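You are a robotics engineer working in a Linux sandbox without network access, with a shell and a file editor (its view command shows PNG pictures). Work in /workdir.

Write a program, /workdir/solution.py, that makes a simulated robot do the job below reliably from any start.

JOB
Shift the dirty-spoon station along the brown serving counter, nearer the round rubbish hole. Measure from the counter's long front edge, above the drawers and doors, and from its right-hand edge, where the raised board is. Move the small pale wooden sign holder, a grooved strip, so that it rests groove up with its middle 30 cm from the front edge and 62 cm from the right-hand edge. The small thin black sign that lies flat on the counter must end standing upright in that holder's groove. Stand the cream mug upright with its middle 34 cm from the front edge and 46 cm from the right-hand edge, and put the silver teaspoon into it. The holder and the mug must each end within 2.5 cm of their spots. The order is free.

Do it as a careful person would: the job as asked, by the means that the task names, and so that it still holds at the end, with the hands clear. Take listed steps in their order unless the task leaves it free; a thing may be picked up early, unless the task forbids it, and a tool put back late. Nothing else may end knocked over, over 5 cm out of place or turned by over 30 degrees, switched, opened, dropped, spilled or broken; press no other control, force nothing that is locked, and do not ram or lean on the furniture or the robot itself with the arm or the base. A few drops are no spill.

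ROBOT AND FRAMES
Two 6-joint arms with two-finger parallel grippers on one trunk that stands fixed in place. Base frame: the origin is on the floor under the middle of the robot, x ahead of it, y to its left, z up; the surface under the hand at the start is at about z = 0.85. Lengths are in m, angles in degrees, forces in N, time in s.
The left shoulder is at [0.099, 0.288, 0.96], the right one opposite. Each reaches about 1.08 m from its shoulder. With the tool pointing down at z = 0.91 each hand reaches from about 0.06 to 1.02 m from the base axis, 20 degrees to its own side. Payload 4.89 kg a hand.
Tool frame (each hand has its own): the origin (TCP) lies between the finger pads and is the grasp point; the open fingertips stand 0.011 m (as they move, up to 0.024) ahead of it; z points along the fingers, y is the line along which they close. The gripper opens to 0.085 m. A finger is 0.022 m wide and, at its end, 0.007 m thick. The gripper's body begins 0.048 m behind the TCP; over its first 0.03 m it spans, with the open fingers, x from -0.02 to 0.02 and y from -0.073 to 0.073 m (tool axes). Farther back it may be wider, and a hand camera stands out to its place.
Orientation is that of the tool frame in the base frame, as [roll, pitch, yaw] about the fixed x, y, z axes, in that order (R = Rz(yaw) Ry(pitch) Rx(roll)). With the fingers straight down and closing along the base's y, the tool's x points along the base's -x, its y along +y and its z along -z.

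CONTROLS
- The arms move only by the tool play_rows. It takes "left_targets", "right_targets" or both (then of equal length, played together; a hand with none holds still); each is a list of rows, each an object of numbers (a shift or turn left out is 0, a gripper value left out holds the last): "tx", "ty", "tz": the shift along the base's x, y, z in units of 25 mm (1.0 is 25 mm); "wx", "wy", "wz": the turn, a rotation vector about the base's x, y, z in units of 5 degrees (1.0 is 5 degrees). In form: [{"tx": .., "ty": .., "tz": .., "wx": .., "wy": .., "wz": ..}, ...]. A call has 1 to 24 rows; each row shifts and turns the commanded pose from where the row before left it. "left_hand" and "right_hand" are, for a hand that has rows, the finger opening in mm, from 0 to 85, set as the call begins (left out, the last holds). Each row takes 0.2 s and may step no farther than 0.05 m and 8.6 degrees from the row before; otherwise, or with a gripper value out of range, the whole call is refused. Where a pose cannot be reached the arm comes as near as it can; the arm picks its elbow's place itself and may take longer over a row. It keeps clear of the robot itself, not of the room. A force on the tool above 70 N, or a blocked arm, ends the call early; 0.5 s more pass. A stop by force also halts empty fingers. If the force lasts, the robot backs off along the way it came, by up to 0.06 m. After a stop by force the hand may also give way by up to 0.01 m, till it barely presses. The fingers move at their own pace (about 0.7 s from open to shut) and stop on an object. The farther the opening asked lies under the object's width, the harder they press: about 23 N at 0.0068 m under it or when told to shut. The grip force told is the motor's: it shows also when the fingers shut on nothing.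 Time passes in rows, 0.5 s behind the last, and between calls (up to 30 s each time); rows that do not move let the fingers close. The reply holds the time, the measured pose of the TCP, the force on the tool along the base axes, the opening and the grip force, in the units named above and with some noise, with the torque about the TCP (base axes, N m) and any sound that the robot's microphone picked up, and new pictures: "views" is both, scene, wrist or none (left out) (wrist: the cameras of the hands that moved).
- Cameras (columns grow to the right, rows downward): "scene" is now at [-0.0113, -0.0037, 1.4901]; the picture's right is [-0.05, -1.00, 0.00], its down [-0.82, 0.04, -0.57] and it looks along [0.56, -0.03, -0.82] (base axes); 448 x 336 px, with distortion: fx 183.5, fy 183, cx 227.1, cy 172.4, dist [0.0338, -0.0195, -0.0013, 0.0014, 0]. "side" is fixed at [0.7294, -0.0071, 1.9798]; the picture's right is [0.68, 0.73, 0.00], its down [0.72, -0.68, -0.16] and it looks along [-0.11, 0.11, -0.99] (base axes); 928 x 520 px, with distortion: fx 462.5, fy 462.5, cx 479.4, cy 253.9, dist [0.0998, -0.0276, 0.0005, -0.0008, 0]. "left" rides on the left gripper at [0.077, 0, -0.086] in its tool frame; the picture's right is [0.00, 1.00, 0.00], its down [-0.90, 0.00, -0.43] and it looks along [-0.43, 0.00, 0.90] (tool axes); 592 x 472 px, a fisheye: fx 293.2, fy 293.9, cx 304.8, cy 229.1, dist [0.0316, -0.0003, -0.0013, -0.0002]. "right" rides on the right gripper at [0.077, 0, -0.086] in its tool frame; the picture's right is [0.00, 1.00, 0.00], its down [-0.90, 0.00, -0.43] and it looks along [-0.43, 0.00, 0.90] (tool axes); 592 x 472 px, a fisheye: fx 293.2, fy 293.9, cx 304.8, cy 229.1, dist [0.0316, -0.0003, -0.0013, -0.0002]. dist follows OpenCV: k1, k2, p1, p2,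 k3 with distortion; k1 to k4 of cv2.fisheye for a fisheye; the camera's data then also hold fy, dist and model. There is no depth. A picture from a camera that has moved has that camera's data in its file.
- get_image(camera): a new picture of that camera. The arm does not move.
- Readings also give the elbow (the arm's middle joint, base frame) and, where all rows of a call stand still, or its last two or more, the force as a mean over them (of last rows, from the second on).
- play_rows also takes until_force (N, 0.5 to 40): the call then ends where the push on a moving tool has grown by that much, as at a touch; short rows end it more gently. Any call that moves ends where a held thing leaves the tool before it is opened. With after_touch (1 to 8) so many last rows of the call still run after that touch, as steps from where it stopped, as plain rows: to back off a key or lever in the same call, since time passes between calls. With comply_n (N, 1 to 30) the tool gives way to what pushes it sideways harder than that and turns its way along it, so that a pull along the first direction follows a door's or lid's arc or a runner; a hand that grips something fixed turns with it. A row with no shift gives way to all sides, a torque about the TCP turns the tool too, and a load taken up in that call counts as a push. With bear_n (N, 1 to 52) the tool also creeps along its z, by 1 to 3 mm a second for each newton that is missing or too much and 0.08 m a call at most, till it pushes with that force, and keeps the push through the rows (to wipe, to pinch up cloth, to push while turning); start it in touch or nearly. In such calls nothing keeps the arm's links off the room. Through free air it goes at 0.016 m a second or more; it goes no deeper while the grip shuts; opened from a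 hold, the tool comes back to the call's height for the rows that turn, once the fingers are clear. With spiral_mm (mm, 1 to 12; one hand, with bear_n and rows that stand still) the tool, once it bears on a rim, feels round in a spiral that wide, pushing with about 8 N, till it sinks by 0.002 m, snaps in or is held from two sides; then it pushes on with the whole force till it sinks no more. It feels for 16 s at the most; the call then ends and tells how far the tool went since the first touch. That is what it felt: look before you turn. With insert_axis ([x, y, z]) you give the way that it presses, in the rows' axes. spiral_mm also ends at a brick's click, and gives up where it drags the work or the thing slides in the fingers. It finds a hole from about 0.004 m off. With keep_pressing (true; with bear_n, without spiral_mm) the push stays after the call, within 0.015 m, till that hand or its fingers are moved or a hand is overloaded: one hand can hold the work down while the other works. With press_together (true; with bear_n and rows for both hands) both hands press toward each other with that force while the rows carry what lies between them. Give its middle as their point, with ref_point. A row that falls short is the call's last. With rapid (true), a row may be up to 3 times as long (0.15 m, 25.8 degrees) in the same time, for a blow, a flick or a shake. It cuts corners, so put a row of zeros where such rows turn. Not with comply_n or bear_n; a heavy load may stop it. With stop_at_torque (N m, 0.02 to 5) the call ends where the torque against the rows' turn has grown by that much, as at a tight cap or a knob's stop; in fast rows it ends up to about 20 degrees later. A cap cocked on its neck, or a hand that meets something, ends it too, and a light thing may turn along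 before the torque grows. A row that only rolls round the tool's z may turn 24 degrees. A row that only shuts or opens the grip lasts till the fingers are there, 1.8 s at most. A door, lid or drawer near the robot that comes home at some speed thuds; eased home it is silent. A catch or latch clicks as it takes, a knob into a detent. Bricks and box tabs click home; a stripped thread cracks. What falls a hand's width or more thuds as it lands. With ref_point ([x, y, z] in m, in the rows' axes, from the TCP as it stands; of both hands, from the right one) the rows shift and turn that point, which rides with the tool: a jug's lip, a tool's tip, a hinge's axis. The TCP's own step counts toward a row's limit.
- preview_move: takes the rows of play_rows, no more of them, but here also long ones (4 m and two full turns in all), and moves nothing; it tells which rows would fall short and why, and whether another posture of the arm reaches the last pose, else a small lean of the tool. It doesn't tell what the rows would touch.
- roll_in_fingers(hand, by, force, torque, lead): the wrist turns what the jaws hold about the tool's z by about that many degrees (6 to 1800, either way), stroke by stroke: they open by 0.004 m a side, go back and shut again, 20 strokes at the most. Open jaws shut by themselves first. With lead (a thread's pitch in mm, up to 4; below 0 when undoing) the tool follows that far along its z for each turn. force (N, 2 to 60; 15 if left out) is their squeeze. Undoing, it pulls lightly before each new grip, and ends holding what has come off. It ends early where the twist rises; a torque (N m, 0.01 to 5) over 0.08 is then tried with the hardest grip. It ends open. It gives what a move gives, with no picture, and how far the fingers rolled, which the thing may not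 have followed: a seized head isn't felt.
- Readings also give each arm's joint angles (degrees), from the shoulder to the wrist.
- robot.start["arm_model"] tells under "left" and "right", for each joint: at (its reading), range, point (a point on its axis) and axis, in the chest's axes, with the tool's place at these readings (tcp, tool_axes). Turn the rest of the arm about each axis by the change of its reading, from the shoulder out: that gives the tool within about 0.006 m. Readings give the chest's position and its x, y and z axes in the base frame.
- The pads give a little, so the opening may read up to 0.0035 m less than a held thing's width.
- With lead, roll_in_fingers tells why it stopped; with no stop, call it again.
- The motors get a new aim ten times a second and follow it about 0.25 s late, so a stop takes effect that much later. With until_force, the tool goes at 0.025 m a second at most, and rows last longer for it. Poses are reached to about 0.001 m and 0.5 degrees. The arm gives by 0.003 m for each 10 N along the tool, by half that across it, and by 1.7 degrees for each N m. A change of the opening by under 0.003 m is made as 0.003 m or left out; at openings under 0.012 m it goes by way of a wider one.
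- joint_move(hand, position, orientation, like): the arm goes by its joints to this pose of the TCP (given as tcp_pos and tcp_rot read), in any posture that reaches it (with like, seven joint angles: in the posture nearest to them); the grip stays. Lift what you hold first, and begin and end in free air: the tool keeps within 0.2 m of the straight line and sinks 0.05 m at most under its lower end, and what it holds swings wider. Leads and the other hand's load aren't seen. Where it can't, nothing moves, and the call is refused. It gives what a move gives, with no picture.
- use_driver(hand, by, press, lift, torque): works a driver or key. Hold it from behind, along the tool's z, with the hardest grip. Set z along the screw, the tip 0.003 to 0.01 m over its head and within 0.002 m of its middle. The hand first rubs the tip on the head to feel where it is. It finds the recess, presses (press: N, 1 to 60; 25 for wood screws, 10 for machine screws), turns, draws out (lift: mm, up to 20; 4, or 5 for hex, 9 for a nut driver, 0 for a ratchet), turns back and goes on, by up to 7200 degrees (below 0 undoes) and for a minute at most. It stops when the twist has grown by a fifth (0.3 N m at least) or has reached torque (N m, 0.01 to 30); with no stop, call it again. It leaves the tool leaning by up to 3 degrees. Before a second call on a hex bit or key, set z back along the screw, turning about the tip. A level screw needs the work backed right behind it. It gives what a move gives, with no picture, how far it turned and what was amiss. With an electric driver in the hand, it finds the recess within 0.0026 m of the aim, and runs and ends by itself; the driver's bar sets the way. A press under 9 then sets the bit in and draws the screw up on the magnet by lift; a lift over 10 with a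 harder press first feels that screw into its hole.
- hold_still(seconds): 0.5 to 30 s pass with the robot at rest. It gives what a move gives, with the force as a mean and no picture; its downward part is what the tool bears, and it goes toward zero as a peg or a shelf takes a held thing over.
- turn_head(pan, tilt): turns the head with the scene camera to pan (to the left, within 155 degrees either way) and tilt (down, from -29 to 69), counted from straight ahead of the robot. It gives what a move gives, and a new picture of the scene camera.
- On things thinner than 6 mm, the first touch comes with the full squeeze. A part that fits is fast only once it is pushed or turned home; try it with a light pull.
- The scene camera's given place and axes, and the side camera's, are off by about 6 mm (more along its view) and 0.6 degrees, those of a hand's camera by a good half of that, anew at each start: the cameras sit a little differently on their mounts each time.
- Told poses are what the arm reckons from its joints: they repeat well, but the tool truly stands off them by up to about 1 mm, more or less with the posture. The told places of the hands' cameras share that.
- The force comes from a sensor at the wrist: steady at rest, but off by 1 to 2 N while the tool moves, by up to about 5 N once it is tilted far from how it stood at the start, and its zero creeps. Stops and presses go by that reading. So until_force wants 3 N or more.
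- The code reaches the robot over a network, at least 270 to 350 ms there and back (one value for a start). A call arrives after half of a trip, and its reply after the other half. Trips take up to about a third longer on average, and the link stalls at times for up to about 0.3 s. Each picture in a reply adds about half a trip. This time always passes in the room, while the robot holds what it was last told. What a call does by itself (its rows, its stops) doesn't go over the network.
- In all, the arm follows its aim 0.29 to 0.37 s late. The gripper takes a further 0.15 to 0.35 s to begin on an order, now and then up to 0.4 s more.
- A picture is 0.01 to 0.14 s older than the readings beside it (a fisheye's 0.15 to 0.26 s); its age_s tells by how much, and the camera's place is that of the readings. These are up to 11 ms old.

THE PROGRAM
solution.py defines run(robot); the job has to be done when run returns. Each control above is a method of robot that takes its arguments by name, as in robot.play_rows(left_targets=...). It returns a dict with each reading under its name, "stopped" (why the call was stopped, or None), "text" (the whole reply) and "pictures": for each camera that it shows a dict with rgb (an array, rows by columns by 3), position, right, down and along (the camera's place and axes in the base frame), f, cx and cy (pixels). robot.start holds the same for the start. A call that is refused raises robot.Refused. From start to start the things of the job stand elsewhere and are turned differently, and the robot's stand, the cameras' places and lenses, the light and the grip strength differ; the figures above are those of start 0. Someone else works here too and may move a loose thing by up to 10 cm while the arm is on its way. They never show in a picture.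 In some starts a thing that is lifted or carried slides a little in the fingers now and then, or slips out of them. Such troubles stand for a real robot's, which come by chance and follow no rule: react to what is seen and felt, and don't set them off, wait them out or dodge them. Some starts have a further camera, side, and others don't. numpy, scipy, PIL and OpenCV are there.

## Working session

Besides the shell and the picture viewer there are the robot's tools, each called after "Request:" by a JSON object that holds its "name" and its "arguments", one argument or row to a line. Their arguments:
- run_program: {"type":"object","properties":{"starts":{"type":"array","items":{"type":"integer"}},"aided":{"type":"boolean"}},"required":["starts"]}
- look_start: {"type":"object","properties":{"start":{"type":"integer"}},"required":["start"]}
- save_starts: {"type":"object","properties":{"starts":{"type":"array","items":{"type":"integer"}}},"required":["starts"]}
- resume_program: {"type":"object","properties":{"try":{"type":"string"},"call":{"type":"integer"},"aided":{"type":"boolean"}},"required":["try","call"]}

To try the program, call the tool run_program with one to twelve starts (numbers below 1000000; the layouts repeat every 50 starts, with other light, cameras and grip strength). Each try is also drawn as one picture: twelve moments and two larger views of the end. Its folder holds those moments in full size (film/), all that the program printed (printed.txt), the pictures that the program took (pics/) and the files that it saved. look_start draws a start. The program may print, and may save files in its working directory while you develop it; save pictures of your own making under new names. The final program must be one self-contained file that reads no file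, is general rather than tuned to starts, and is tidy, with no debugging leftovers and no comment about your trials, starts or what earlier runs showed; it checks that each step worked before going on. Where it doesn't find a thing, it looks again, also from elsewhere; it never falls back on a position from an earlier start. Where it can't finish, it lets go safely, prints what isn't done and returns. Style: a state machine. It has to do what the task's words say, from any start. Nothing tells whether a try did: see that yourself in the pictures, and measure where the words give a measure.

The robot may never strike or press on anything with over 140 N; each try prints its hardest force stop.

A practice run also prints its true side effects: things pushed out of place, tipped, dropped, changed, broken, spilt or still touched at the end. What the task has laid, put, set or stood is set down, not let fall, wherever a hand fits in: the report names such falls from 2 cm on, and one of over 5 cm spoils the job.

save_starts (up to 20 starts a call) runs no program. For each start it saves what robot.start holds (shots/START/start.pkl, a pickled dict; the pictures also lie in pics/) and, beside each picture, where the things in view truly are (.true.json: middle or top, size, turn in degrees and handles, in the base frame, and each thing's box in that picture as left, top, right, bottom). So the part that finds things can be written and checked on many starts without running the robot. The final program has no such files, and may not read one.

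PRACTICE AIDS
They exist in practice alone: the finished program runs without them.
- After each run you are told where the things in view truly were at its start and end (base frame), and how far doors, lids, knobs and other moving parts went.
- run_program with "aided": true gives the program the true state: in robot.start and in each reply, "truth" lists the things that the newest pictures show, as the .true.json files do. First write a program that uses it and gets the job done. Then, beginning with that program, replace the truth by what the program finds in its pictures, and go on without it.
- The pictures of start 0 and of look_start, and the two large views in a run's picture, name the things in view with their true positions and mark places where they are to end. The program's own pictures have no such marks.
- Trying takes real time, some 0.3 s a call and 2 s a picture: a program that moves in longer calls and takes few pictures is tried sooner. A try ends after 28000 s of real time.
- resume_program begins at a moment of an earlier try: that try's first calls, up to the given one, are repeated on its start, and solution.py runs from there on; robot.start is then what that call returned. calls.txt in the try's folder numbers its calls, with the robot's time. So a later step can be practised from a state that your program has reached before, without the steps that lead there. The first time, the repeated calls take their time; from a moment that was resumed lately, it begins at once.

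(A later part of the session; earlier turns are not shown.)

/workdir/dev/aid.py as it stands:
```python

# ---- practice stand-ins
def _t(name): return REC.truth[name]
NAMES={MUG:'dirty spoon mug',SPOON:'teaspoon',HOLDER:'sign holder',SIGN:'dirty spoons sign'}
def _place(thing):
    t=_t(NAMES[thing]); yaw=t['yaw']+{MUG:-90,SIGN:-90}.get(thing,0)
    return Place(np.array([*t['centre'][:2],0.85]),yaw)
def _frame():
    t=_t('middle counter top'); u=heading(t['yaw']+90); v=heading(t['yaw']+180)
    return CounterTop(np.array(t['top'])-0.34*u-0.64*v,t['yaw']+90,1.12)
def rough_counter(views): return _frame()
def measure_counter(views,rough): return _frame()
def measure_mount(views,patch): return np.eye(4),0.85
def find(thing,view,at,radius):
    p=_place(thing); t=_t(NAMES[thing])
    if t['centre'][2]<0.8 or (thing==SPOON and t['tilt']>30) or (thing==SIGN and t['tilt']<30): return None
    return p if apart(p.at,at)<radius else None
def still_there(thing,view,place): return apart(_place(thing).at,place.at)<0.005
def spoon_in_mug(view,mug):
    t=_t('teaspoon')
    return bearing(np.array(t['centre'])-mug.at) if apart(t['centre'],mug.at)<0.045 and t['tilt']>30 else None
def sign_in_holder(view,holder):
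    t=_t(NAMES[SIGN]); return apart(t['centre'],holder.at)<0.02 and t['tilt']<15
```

Request:
{"name": "run_program", "arguments": {
  "starts": [2],
  "aided": true
}}

```text
start 2: the program crashed; ended at 8 s after 5 calls; force stops 0; side effects: none; picture: runs/008_start2/film.png
truly, at the start (base frame, m): sign holder middle [0.512, 0.221, 0.859], turned -82.0 degrees; middle counter top top [0.813, -0.035, 0.85], turned -45.0 degrees; dirty spoons sign middle [0.418, 0.022, 0.851], turned -45.0 degrees; dirty spoons holder groove top [0.512, 0.221, 0.857], turned -82.0 degrees; dirty spoon mug middle [0.592, 0.211, 0.894], turned -3.0 degrees; teaspoon middle [0.659, -0.151, 0.855], turned -121.0 degrees; sugar sachet middle [0.458, 0.447, 0.895], turned -28.0 degrees; sweetener sachet middle [0.441, 0.458, 0.899], turned -103.0 degrees; sugar sachet middle [0.449, 0.437, 0.884], turned -17.0 degrees; sweetener sachet middle [0.439, 0.457, 0.894], turned -88.0 degrees; cinnamon sachet middle [0.472, 0.451, 0.889], turned -59.0 degrees; demerara sachet middle [0.461, 0.458, 0.89], turned 42.0 degrees; cinnamon sachet middle [0.47, 0.46, 0.89], turned -23.0 degrees; sachet jar clip middle [0.411, 0.437, 0.882], turned to 150.0 degrees (shut 0.0, open 150.0); sugar sachet middle [0.458, 0.469, 0.889], turned 16.0 degrees; sugar sachet middle [0.436, 0.449, 0.88], turned -71.0 degrees
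truly, at the end (base frame, m): sign holder middle [0.512, 0.221, 0.859], turned -82.0 degrees; middle counter top top [0.813, -0.035, 0.85], turned -45.0 degrees; dirty spoons sign middle [0.418, 0.022, 0.851], turned -45.0 degrees; dirty spoons holder groove top [0.512, 0.221, 0.857], turned -82.0 degrees; dirty spoon mug middle [0.592, 0.211, 0.894], turned -3.0 degrees; teaspoon middle [0.659, -0.151, 0.855], turned -121.0 degrees; iced doughnut middle [0.769, 0.243, 0.906], turned -125.0 degrees; china oat milk jug middle [0.528, 0.703, 0.894], turned -25.0 degrees; gingerbread biscuit middle [0.849, 0.16, 0.874], turned -42.0 degrees; gingerbread biscuit middle [0.883, 0.134, 0.872], turned -44.0 degrees; dispenser tap middle [0.593, 0.946, 1.059], turned to 0.0 degrees (shut 0.0, open 90.0); iced doughnut middle [0.777, 0.246, 0.876], turned 25.0 degrees; sweetener sachet middle [0.441, 0.458, 0.899], turned -103.0 degrees; glass milk jug middle [0.585, 0.565, 0.944], turned -62.0 degrees; iced doughnut middle [0.704, 0.303, 0.906], turned 165.0 degrees; sweetener sachet middle [0.439, 0.457, 0.894], turned -88.0 degrees
truly, parts that move: sachet jar clip turns from 0 (shut) to 150 (open) degrees: 150 at the start, 150 to 150 on the way, 150 at the end; dispenser tap turns from 0 (shut) to 90 (open) degrees: 0 at the start, 0 to 0 on the way, 0 at the end
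Traceback (most recent call last):
  File "solution.py", line 1033, in run
    REC.job=Job(REC); REC.job.run()
                      ~~~~~~~~~~~^^
  File "solution.py", line 443, in run
    state = state()
  File "solution.py", line 459, in survey
    self.use(self.hands[0])
    ~~~~~~~~^^^^^^^^^^^^^^^
  File "solution.py", line 668, in use
    self.measure_camera(hand)
    ~~~~~~~~~~~~~~~~~~~^^^^^^
  File "solution.py", line 679, in measure_camera
    views.append(hand.view())
                 ~~~~~~~~~^^
  File "solution.py", line 295, in view
    reply = self.note(self.robot.get_image(camera=self.side))
                      ~~~~~~~~~~~~~~~~~~~~^^^^^^^^^^^^^^^^^^
  File "solution.py", line 1022, in call
    else: s.log.write('%d %.1f %s %s\n'%(s.n,rep['t'],tag,name))
                                             ~~~^^^^^
KeyError: 't'
```

```bash
cd /workdir/dev; ls -la; cat build.sh; cat p1_base.py p2a_view.py
```

```text
total 108
drwxr-xr-x 2 agent agent  4096 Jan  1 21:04 .
drwxr-xr-x 8 agent agent  4096 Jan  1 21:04 ..
-rw-r--r-- 1 agent agent  1197 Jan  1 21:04 aid.py
-rwxr-xr-x 1 agent agent   376 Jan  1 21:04 build.sh
-rw-r--r-- 1 agent agent  3083 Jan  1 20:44 core0.py
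-rw-r--r-- 1 agent agent  2208 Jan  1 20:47 exp1.py
-rw-r--r-- 1 agent agent  6808 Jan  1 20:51 exp2.py
-rw-r--r-- 1 agent agent   970 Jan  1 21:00 exp3.py
-rw-r--r-- 1 agent agent  3036 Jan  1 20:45 exp_common.py
-rw-r--r-- 1 agent agent   792 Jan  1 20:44 kin1.py
-rw-r--r-- 1 agent agent  4492 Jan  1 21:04 p1_base.py
-rw-r--r-- 1 agent agent  3808 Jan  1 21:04 p2a_view.py
-rw-r--r-- 1 agent agent  9984 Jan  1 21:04 p3_hand.py
-rw-r--r-- 1 agent agent 29565 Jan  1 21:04 p4_job.py
-rw-r--r-- 1 agent agent  2966 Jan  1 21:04 rec.py
-rw-r--r-- 1 agent agent   446 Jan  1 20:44 util.py
#!/bin/bash
cd /workdir/dev
case $1 in
 aid) cat p1_base.py p2a_view.py p3_hand.py p4_job.py aid.py rec.py > ../solution.py;;
 rec) cat p1_base.py p2a_view.py p2b_vision.py p3_hand.py p4_job.py rec.py > ../solution.py;;
 final) cat p1_base.py p2a_view.py p2b_vision.py p3_hand.py p4_job.py > ../solution.py;;
esac
python3 -m py_compile ../solution.py && rm -rf ../__pycache__
"""Shift the dirty-spoon station along the serving counter.

A state machine checks the mug, the spoon, the holder and the sign in turn with
the hand cameras and puts right whichever is not as asked, until one whole round
of checks finds nothing to do.  Lengths are in metres and angles in degrees.
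"""
import math
from collections import Counter, namedtuple
from itertools import product

import cv2
import numpy as np
from scipy.optimize import least_squares, minimize
from scipy.spatial.transform import Rotation

MUG, SPOON, HOLDER, SIGN = "mug", "spoon", "holder", "sign"

# Distances from the front edge and from the right-hand edge.
SPOTS = {HOLDER: (0.30, 0.62), MUG: (0.34, 0.46)}
SPOT_TOLERANCE = 0.012

NOMINAL_TOP = 0.85
MUG_RADIUS, MUG_FOOT, MUG_WALL, MUG_HEIGHT, MUG_FLOOR = 0.0435, 0.040, 0.004, 0.088, 0.008
HOLDER_LENGTH, HOLDER_WIDTH, HOLDER_HEIGHT = 0.100, 0.024, 0.018
GROOVE_WIDTH, GROOVE_FLOOR = 0.004, 0.007
SIGN_WIDTH, SIGN_HEIGHT, SIGN_SHOULDER, SIGN_THICKNESS = 0.098, 0.078, 0.066, 0.003
SPOON_LENGTH = 0.130

TIP = 0.0235                                 # nearly shut fingertips, ahead of the TCP
CAMERA_AT = np.array([0.077, 0.0, -0.086])   # hand camera in the tool frame
SIGHT = np.array([-0.14, 0.0, 0.99])         # its line of sight that is clear of the fingers
UP = np.array([0.0, 0.0, 1.0])

# Where a thing rests on the counter.  Its yaw points to the mug's handle, the
# spoon's bowl, the sign's crest, or either end of the holder.
Place = namedtuple("Place", "at yaw")


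class Trouble(Exception):
    """A step did not go as planned."""


# ------------------------------------------------------------------ geometry

def unit(vector):
    return np.asarray(vector, float) / np.linalg.norm(vector)


def heading(angle):
    """Level unit vector, or one for each of several angles."""
    angle = np.radians(angle)
    return np.stack([np.cos(angle), np.sin(angle), np.zeros_like(angle)], axis=-1)


def bearing(vector):
    return math.degrees(math.atan2(vector[1], vector[0]))


def wrapped(angle, period=360.0):
    return (angle + period / 2) % period - period / 2


def apart(a, b):
    """Level distance between two points."""
    return math.hypot(a[0] - b[0], a[1] - b[1])


def turn(axis, angle):
    return cv2.Rodrigues(unit(axis) * math.radians(angle))[0]


def pose(position, axes):
    matrix = np.eye(4)
    matrix[:3, :3], matrix[:3, 3] = axes, position
    return matrix


def shifted(frame, shift):
    return pose(frame[:3, 3] + shift, frame[:3, :3])


def placed(frame, points):
    """Points given in a frame, as seen from outside it."""
    return np.asarray(points) @ frame[:3, :3].T + frame[:3, 3]


def lying(at, yaw):
    return pose(at, turn(UP, yaw))


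def tool_pose(point, back, lean=0.0, held=(0.0, 0.0, 0.0)):
    """Tool pose that puts the tool-frame point `held` at `point`.

    The fingers point down, the camera is on the side with the bearing `back`,
    and `lean` swings the wrist over to that side.
    """
    x, y = heading(back), heading(back - 90.0)
    axes = turn(y, -lean) @ np.column_stack([x, y, -UP])
    return pose(point - axes @ held, axes)


def step_between(a, b):
    """Shift, and rotation vector in degrees, from one pose to another."""
    return b[:3, 3] - a[:3, 3], Rotation.from_matrix(b[:3, :3] @ a[:3, :3].T).as_rotvec(degrees=True)


def interpolate(start, goals, step, angle):
    """Poses along straight lines through the goals, at most step and angle apart."""
    poses = []
    for goal in goals:
        shift, spin = step_between(start, goal)
        count = max(1, math.ceil(max(np.linalg.norm(shift) / step, np.linalg.norm(spin) / angle)))
        for part in np.arange(1, count + 1) / count:
            axes = cv2.Rodrigues(np.radians(spin) * part)[0] @ start[:3, :3]
            poses.append(pose(start[:3, 3] + shift * part, axes))
        start = goal
    return poses


class CounterTop:
    """The counter's top, measured from its front right-hand corner."""

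    def __init__(self, corner, inward_bearing, length):
        self.corner, self.yaw, self.length = np.asarray(corner, float), inward_bearing, length
        self.inward, self.left = heading(self.yaw), heading(self.yaw + 90.0)
        self.top = self.corner[2]

    def point(self, from_front, from_right):
        return self.corner + from_front * self.inward + from_right * self.left

    def measure(self, point):
        offset = point - self.corner
        return offset @ self.inward, offset @ self.left


# ------------------------------------------------------------------ pictures

class View:
    """A picture with its camera's pose.  A hand camera's view leaves out the gripper."""

    def __init__(self, picture, mount=None, tool=None, gap=None):
        self.picture, self.tool = picture, tool
        axes = np.column_stack([picture["right"], picture["down"], picture["along"]])
        self.told = pose(picture["position"], Rotation.from_matrix(axes).as_matrix())
        self.pose = self.told if mount is None else self.told @ mount
        self.position = self.pose[:3, 3]
        self.focus = np.array([picture["f"], picture.get("fy", picture["f"])])
        self.centre = np.array([picture["cx"], picture["cy"]])
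        self.fisheye = picture.get("model") == "fisheye"
        self.dist = np.asarray(picture.get("dist", np.zeros(5)), float)
        self.rgb = picture["rgb"].astype(np.float32)
        self.free = np.ones(self.rgb.shape[:2], np.float32)
        if tool is not None:
            self.mask_gripper(gap)

    def mask_gripper(self, gap):
        """Mark the pixels that show the gripper or lie outside the lens's circle."""
        rows, columns = np.indices(self.free.shape)
        self.free[np.hypot(columns - self.centre[0], rows - self.centre[1]) > 1.08 * self.focus[0]] = 0
        half, tip = gap / 2, TIP - 0.012 * (gap / 0.085) ** 2.5
        boxes = [((-0.04, 0.04), (-0.045, 0.045), (-0.08, -0.055))]
        for side in (1, -1):
            boxes += [((-0.012, 0.013), (side * (half - 0.002), side * (half + 0.016)), (tip - 0.04, tip + 0.002)),
                      ((-0.02, 0.02), (side * (half - 0.004), side * (half + 0.034)), (tip - 0.055, tip - 0.036)),
                      ((-0.02, 0.021), (side * max(half - 0.02, 0.002), side * 0.075), (-0.07, tip - 0.052))]
        for box in boxes:
            points = np.array(list(product(*(np.linspace(*span, 4) for span in box))))
            outline = cv2.convexHull(self.project(placed(self.tool, points)).astype(np.int32))
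            cv2.fillConvexPoly(self.free, outline, 0)

    def project(self, points, mount=None):
        """Pixels (column, row) at which points appear."""
        camera = self.pose if mount is None else self.told @ mount
        x, y, z = np.moveaxis((points - camera[:3, 3]) @ camera[:3, :3], -1, 0)
        if self.fisheye:
            radius = np.maximum(np.hypot(x, y), 1e-9)
            angle = np.arctan2(radius, z)
            scale = angle * np.polyval([*self.dist[3::-1], 1.0], np.minimum(angle, 1.5) ** 2) / radius
            x, y = x * scale, y * scale
        else:
            k1, k2, p1, p2, k3 = self.dist
            x, y = x / np.maximum(z, 1e-3), y / np.maximum(z, 1e-3)
            square = np.minimum(x * x + y * y, 2.5)
            scale = np.polyval([k3, k2, k1, 1.0], square)
            x, y = (x * scale + 2 * p1 * x * y + p2 * (square + 2 * x * x),
                    y * scale + 2 * p2 * x * y + p1 * (square + 2 * y * y))
        return np.stack([x, y], axis=-1) * self.focus + self.centre

    def sample(self, image, points):
        """An image's values where the points appear, and whether each is in view."""
        pixels = np.clip(self.project(points), -1e4, 1e4).astype(np.float32)
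        grid = pixels if pixels.ndim == 3 else pixels.reshape(1, -1, 2)
        values = cv2.remap(image, grid, None, cv2.INTER_LINEAR, borderMode=cv2.BORDER_REPLICATE)
        visible = cv2.remap(self.free, grid, None, cv2.INTER_LINEAR) > 0.99
        return values.reshape(pixels.shape[:-1] + image.shape[2:]), visible.reshape(pixels.shape[:-1])


def plane_grid(frame, xs, ys):
    """Points of a frame's xy plane, with x along the columns and y along the rows."""
    x, y = np.meshgrid(xs, ys)
    return placed(frame, np.stack([x, y, np.zeros_like(x)], axis=-1))
```

```bash
cd /workdir/dev; cat p3_hand.py; cat aid.py rec.py
```

```text
# ---------------------------------------------------------------------- arms

class Chain:
    """Kinematics of one arm, built from the model that the robot gives."""

    ELBOW, WRIST = 2, 4

    def __init__(self, start, side):
        model = start["arm_model"][side]
        chest = pose(start["chest position"], np.array(start["chest axes"]).T)
        self.live = [i for i, axis in enumerate(model["axis"]) if np.linalg.norm(axis) > 0.5]
        self.rest = np.radians(model["at"])[self.live]
        self.axes = [unit(chest[:3, :3] @ model["axis"][i]) for i in self.live]
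        self.points = placed(chest, model["point"])[self.live]
        self.tool = chest @ pose(model["tcp"], Rotation.from_matrix(np.array(model["tool_axes"]).T).as_matrix())
        limits = np.array(model["range"], float)[self.live] + [3.0, -3.0]
        limits[self.ELBOW] = 14.0, 156.0    # neither stretched out nor folded against the robot
        limits[self.WRIST] = 15.0, 165.0    # away from the wrist's singular postures
        self.low, self.high = np.radians(limits).T

    def forward(self, joints):
        """The tool's pose, and the axis and a point of each joint."""
        spin, shift, axes, points = np.eye(3), np.zeros(3), [], []
        for axis, point, angle in zip(self.axes, self.points, joints - self.rest):
            axes.append(spin @ axis)
            points.append(spin @ point + shift)
            spin = spin @ cv2.Rodrigues(axis * angle)[0]
            shift = points[-1] - spin @ point
        return pose(shift, spin) @ self.tool, np.array(axes), np.array(points)

    def solve(self, goal, joints):
        for _ in range(15):
            tool, axes, points = self.forward(joints)
            error = np.r_[goal[:3, 3] - tool[:3, 3], cv2.Rodrigues(goal[:3, :3] @ tool[:3, :3].T)[0].ravel()]
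            if np.abs(error).max() < 5e-4:
                return joints
            jacobian = np.vstack([np.cross(axes, tool[:3, 3] - points).T, axes.T])
            change = np.linalg.solve(jacobian.T @ jacobian + 1e-5 * np.eye(6), jacobian.T @ error)
            joints = joints + change * min(1.0, 0.4 / np.abs(change).max())
        return None

    def follow(self, joints, goals):
        """Joint angles after straight moves through the goals, or None if they cannot be made."""
        low, high = np.minimum(self.low, joints - 0.01), np.maximum(self.high, joints + 0.01)
        for goal in interpolate(self.forward(joints)[0], goals, 0.06, 15.0):
            joints = self.solve(goal, joints)
            if joints is None or np.any(joints < low) or np.any(joints > high):
                return None
        return joints

    def posture(self, goal):
        """Joint angles for a pose in the arm's usual posture, or None if it is out of reach."""
        joints = self.rest.copy()
        swing = bearing(goal[:3, 3] - self.points[0]) - bearing(self.tool[:3, 3] - self.points[0])
        joints[0] += math.radians(swing) * self.axes[0][2]
        tool, axes, _ = self.forward(joints)
        joints[-1] += np.radians(step_between(tool, goal)[1]) @ axes[-1]
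        for waypoint in interpolate(self.forward(joints)[0], [goal], 0.15, 30.0):
            joints = self.solve(waypoint, joints)
            if joints is None:
                return None
        joints[-1] = wrapped(joints[-1], 2 * math.pi)
        return joints if np.all((self.low < joints) & (joints < self.high)) else None


class Hand:
    """One arm with its gripper and camera."""

    ROWS_PER_CALL = 24
    # Balls around the fingers, the knuckles, the body and the camera: x, y, z, radius.
    BALLS = np.array([[0, 0.018, 0.012, 0.012], [0, -0.018, 0.012, 0.012],
                      [0, 0.03, -0.02, 0.018], [0, -0.03, -0.02, 0.018],
                      [0, 0.048, -0.055, 0.024], [0, -0.048, -0.055, 0.024],
                      [0, 0, -0.095, 0.042], [0, 0, -0.16, 0.045], [*CAMERA_AT, 0.028]])

    def __init__(self, robot, side):
        self.robot, self.side = robot, side
        self.chain = Chain(robot.start, side)
        self.shoulder = self.chain.points[0]
        self.mount = None    # correction of the camera's told pose, once it is measured
        self.load = None
        self.note(robot.start)

    def note(self, reply):
        axes = Rotation.from_euler("xyz", reply[self.side + "_tcp_rot"], degrees=True).as_matrix()
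        self.pose = pose(reply[self.side + "_tcp_pos"], axes)
        self.joints = np.radians(reply[self.side + "_joint angles"])[self.chain.live]
        self.gap = reply[self.side + "_finger_gap"]
        return reply

    def view(self):
        reply = self.note(self.robot.get_image(camera=self.side))
        return View(reply["pictures"][self.side], self.mount, self.pose, self.gap)

    def home_bearing(self, point):
        """The bearing `back` at which the wrist is unturned over a point."""
        outward = point - self.shoulder
        offset = math.degrees(math.asin(min(1.0, 0.13 / apart(point, self.shoulder))))
        return bearing(-outward) + math.copysign(offset, self.shoulder[1])

    def reaches(self, first, *others):
        joints = self.chain.posture(first)
        return joints is not None and self.chain.follow(joints, others) is not None

    def rows(self, poses):
        rows = []
        for before, after in zip([self.pose, *poses], poses):
            shift, spin = step_between(before, after)
            rows.append(dict(zip(("tx", "ty", "tz", "wx", "wy", "wz"), [*map(float, shift / 0.025), *map(float, spin / 5)])))
        return rows

    def previews_well(self, goals):
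        reply = self.robot.preview_move(**{self.side + "_targets": self.rows(goals)})
        return "fall short" not in reply["text"]

    def play(self, rows, **options):
        reply = self.note(self.robot.play_rows(**{self.side + "_targets": rows}, **options))
        if self.load and self.gap < 0.001:
            raise Trouble(f"the {self.load} has left the fingers")
        return reply["stopped"]

    def move(self, *goals, step=0.04, angle=8.0, **options):
        """Go straight through the goals; raises Trouble unless the hand arrives."""
        stopped = self.run_through(goals, step, angle, options)
        shift, spin = step_between(self.pose, goals[-1])
        if stopped or np.linalg.norm(shift) > 0.008 or np.linalg.norm(spin) > 2.5:
            raise Trouble(f"the {self.side} hand did not arrive: {stopped or 'it fell short'}")

    def feel(self, *goals, step=0.002, angle=1.0, force=4.0):
        """Go slowly through the goals until something is touched; tells whether it was."""
        stopped = self.run_through(goals, step, angle, {"until_force": force})
        if stopped and "force" not in stopped:
            raise Trouble(f"the {self.side} hand was stopped: {stopped}")
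        return bool(stopped)

    def run_through(self, goals, step, angle, options):
        poses = interpolate(self.pose, goals, step, angle)
        rows = self.rows(poses)
        for first in range(0, len(rows), self.ROWS_PER_CALL):
            part = rows[first:first + self.ROWS_PER_CALL]
            stopped = self.play(part, **options)
            if stopped:
                return stopped
            if np.linalg.norm(step_between(self.pose, poses[first + len(part) - 1])[0]) > 0.015:
                return "it left its path"
        return None

    def shift(self, offset, step=0.015):
        self.move(shifted(self.pose, offset), step=step)

    def open(self, gap):
        self.load = None
        if abs(self.gap - gap) > 0.003:
            self.play([{}] * 4, **{self.side + "_hand": gap * 1000})

    def take(self, thing, thinnest, thickest):
        """Shut the fingers, and check by their gap that they hold the thing."""
        self.play([{}] * 6, **{self.side + "_hand": 0})
        if not thinnest < self.gap < thickest:
            gap = self.gap
            self.open(gap + 0.02)
            raise Trouble(f"the fingers shut to {gap * 1000:.0f} mm, which is not the {thing}")
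        self.load = thing

    def raised(self, frame, level):
        """The pose lifted until all of the hand is above a level, and drawn in if that is out of reach."""
        lowest = np.min(placed(frame, self.BALLS[:, :3])[:, 2] - self.BALLS[:, 3])
        lifted = shifted(frame, max(0.0, level - lowest) * UP)
        inward = heading(bearing(self.shoulder - frame[:3, 3]))
        nearer = (shifted(lifted, pull * inward) for pull in (0.0, 0.02, 0.04, 0.07, -0.03))
        return next((option for option in nearer if self.reaches(option)), lifted)

    def travel(self, goal, level):
        """Go to a pose by way of the free air above a level."""
        up, over = self.raised(self.pose, level), self.raised(goal, level)
        middle = (up[:3, 3] + over[:3, 3]) / 2
        outward = unit((middle - self.shoulder) * [1, 1, 0])
        middle += outward * (np.clip(apart(middle, self.shoulder), 0.45, 0.78) - apart(middle, self.shoulder))
        unturned = tool_pose(middle, self.home_bearing(middle))
        halfway = [self.raised(interpolate(end, [unturned], 1.0, 100.0)[0], level) for end in (up, over)]
        routes = [[up, over, goal], [up, unturned, over, goal], [up, halfway[0], unturned, halfway[1], over, goal]]
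        for route in routes:
            if self.chain.follow(self.joints, route) is not None and self.previews_well(route):
                return self.move(*route)
        raise Trouble(f"the {self.side} hand has no way to its next pose")

    def clearance(self, frame, posts):
        """Least distance between the hand at a pose and upright posts (centre, radius, top)."""
        centres, radii = placed(frame, self.BALLS[:, :3]), self.BALLS[:, 3]
        least = math.inf
        for at, radius, top in posts:
            beside = np.maximum(np.linalg.norm((centres - at)[:, :2], axis=1) - radius, 0.0)
            above = np.maximum(centres[:, 2] - top, 0.0)
            least = min(least, np.min(np.hypot(beside, above) - radii))
        return least



# ---- practice stand-ins
def _t(name): return REC.truth[name]
NAMES={MUG:'dirty spoon mug',SPOON:'teaspoon',HOLDER:'sign holder',SIGN:'dirty spoons sign'}
def _place(thing):
    t=_t(NAMES[thing]); yaw=t['yaw']+{MUG:-90,SIGN:-90}.get(thing,0)
    return Place(np.array([*t['centre'][:2],0.85]),yaw)
def _frame():
    t=_t('middle counter top'); u=heading(t['yaw']+90); v=heading(t['yaw']+180)
    return CounterTop(np.array(t['top'])-0.34*u-0.64*v,t['yaw']+90,1.12)
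def rough_counter(views): return _frame()
def measure_counter(views,rough): return _frame()
def measure_mount(views,patch): return np.eye(4),0.85
def find(thing,view,at,radius):
    p=_place(thing); t=_t(NAMES[thing])
    if t['centre'][2]<0.8 or (thing==SPOON and t['tilt']>30) or (thing==SIGN and t['tilt']<30): return None
    return p if apart(p.at,at)<radius else None
def still_there(thing,view,place): return apart(_place(thing).at,place.at)<0.005
def spoon_in_mug(view,mug):
    t=_t('teaspoon')
    return bearing(np.array(t['centre'])-mug.at) if apart(t['centre'],mug.at)<0.045 and t['tilt']>30 else None
def sign_in_holder(view,holder):
    t=_t(NAMES[SIGN]); return apart(t['centre'],holder.at)<0.02 and t['tilt']<15

# ---- practice recorder
import pickle as _pk, sys as _sys, traceback as _tb
class _Rec:
    def __init__(s,robot):
        s.r=robot; s.start=robot.start; s.Refused=robot.Refused; s.truth={}; s.pics=[]; s.last=dict(robot.start); s.log=open('log.txt','w'); s.n=0; s.job=None
        s.note(robot.start,'start')
    def where(s):
        f=_sys._getframe(2); names=[]
        while f is not None:
            n=f.f_code.co_name
            if n=='run': break
            if n not in('play','run_through','view','call','note','<lambda>','previews_well'): names.append(n)
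            f=f.f_back
        return '.'.join(names[::-1])
    def note(s,rep,tag):
        s.last.update(rep); fresh={}
        for t in rep.get('truth') or []: fresh[t['name']]=t
        s.truth.update(fresh)
        for cam,p in (rep.get('pictures') or {}).items():
            q=dict(p); q['png']=cv2.imencode('.png',q.pop('rgb'))[1]; q.update(cam=cam,tag=tag,truth={k:v for k,v in s.truth.items() if 'sachet' not in k and 'dough' not in k},fresh=list(fresh),t=rep['t'],n=s.n)
            if cam in('left','right'):
                q['tool']=pose(s.last[cam+'_tcp_pos'],Rotation.from_euler('xyz',s.last[cam+'_tcp_rot'],degrees=True).as_matrix()); q['gap']=s.last[cam+'_finger_gap']
                if s.job: q['mount']=[h.mount for h in s.job.hands if h.side==cam][0]; q['seen']={k:tuple(v) for k,v in s.job.seen.items() if v is not None}; q['load']=s.job.hand.load if s.job.hand else None
            s.pics.append(q)
            s.log.write('      pic %d %s '%(len(s.pics)-1,cam)+' '.join('%s%s y%s t%s'%(k.split()[-1],v['centre'],v['yaw'],v['tilt']) for k,v in fresh.items() if k in('dirty spoon mug','teaspoon','sign holder','dirty spoons sign'))+'\n')
    def __getattr__(s,name):
        def call(**kw):
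            rep=getattr(s.r,name)(**kw); tag=s.where(); s.n+=1
            side='left' if 'left_targets' in kw else 'right'
            if name=='play_rows':
                s.log.write('%d %.1f %s %s n%d %s pos%s F%s gap%s q%s %s\n'%(s.n,rep['t'],tag,side[0],len(kw[side+'_targets']),{k:v for k,v in kw.items() if 'targets' not in k} or '',rep[side+'_tcp_pos'],rep[side+'_force'],rep[side+'_finger_gap'],[round(a) for a in rep[side+'_joint angles']],(rep['stopped'] or '')[:150]))
            elif name=='preview_move':
                if 'fall short' in rep['text']: s.log.write('%d %s PREVIEW %s\n'%(s.n,tag,rep['text'][:200]))
            else: s.log.write('%d %.1f %s %s\n'%(s.n,rep['t'],tag,name))
            if name!='preview_move': s.note(rep,tag)
            s.log.flush(); return rep
        return call
_print=print
def print(*a):
    _print(*a); REC.log.write('>>> '+' '.join(map(str,a))+'\n')
def run(robot):
    global REC
    REC=_Rec(robot)
    try:
        REC.job=Job(REC); REC.job.run()
        c=REC.job.counter
        if c is not None: print('counter',c.corner.round(4),round(c.yaw,2),round(c.length,3))
    finally: _pk.dump(REC.pics,open('pics.pkl','wb'))
```

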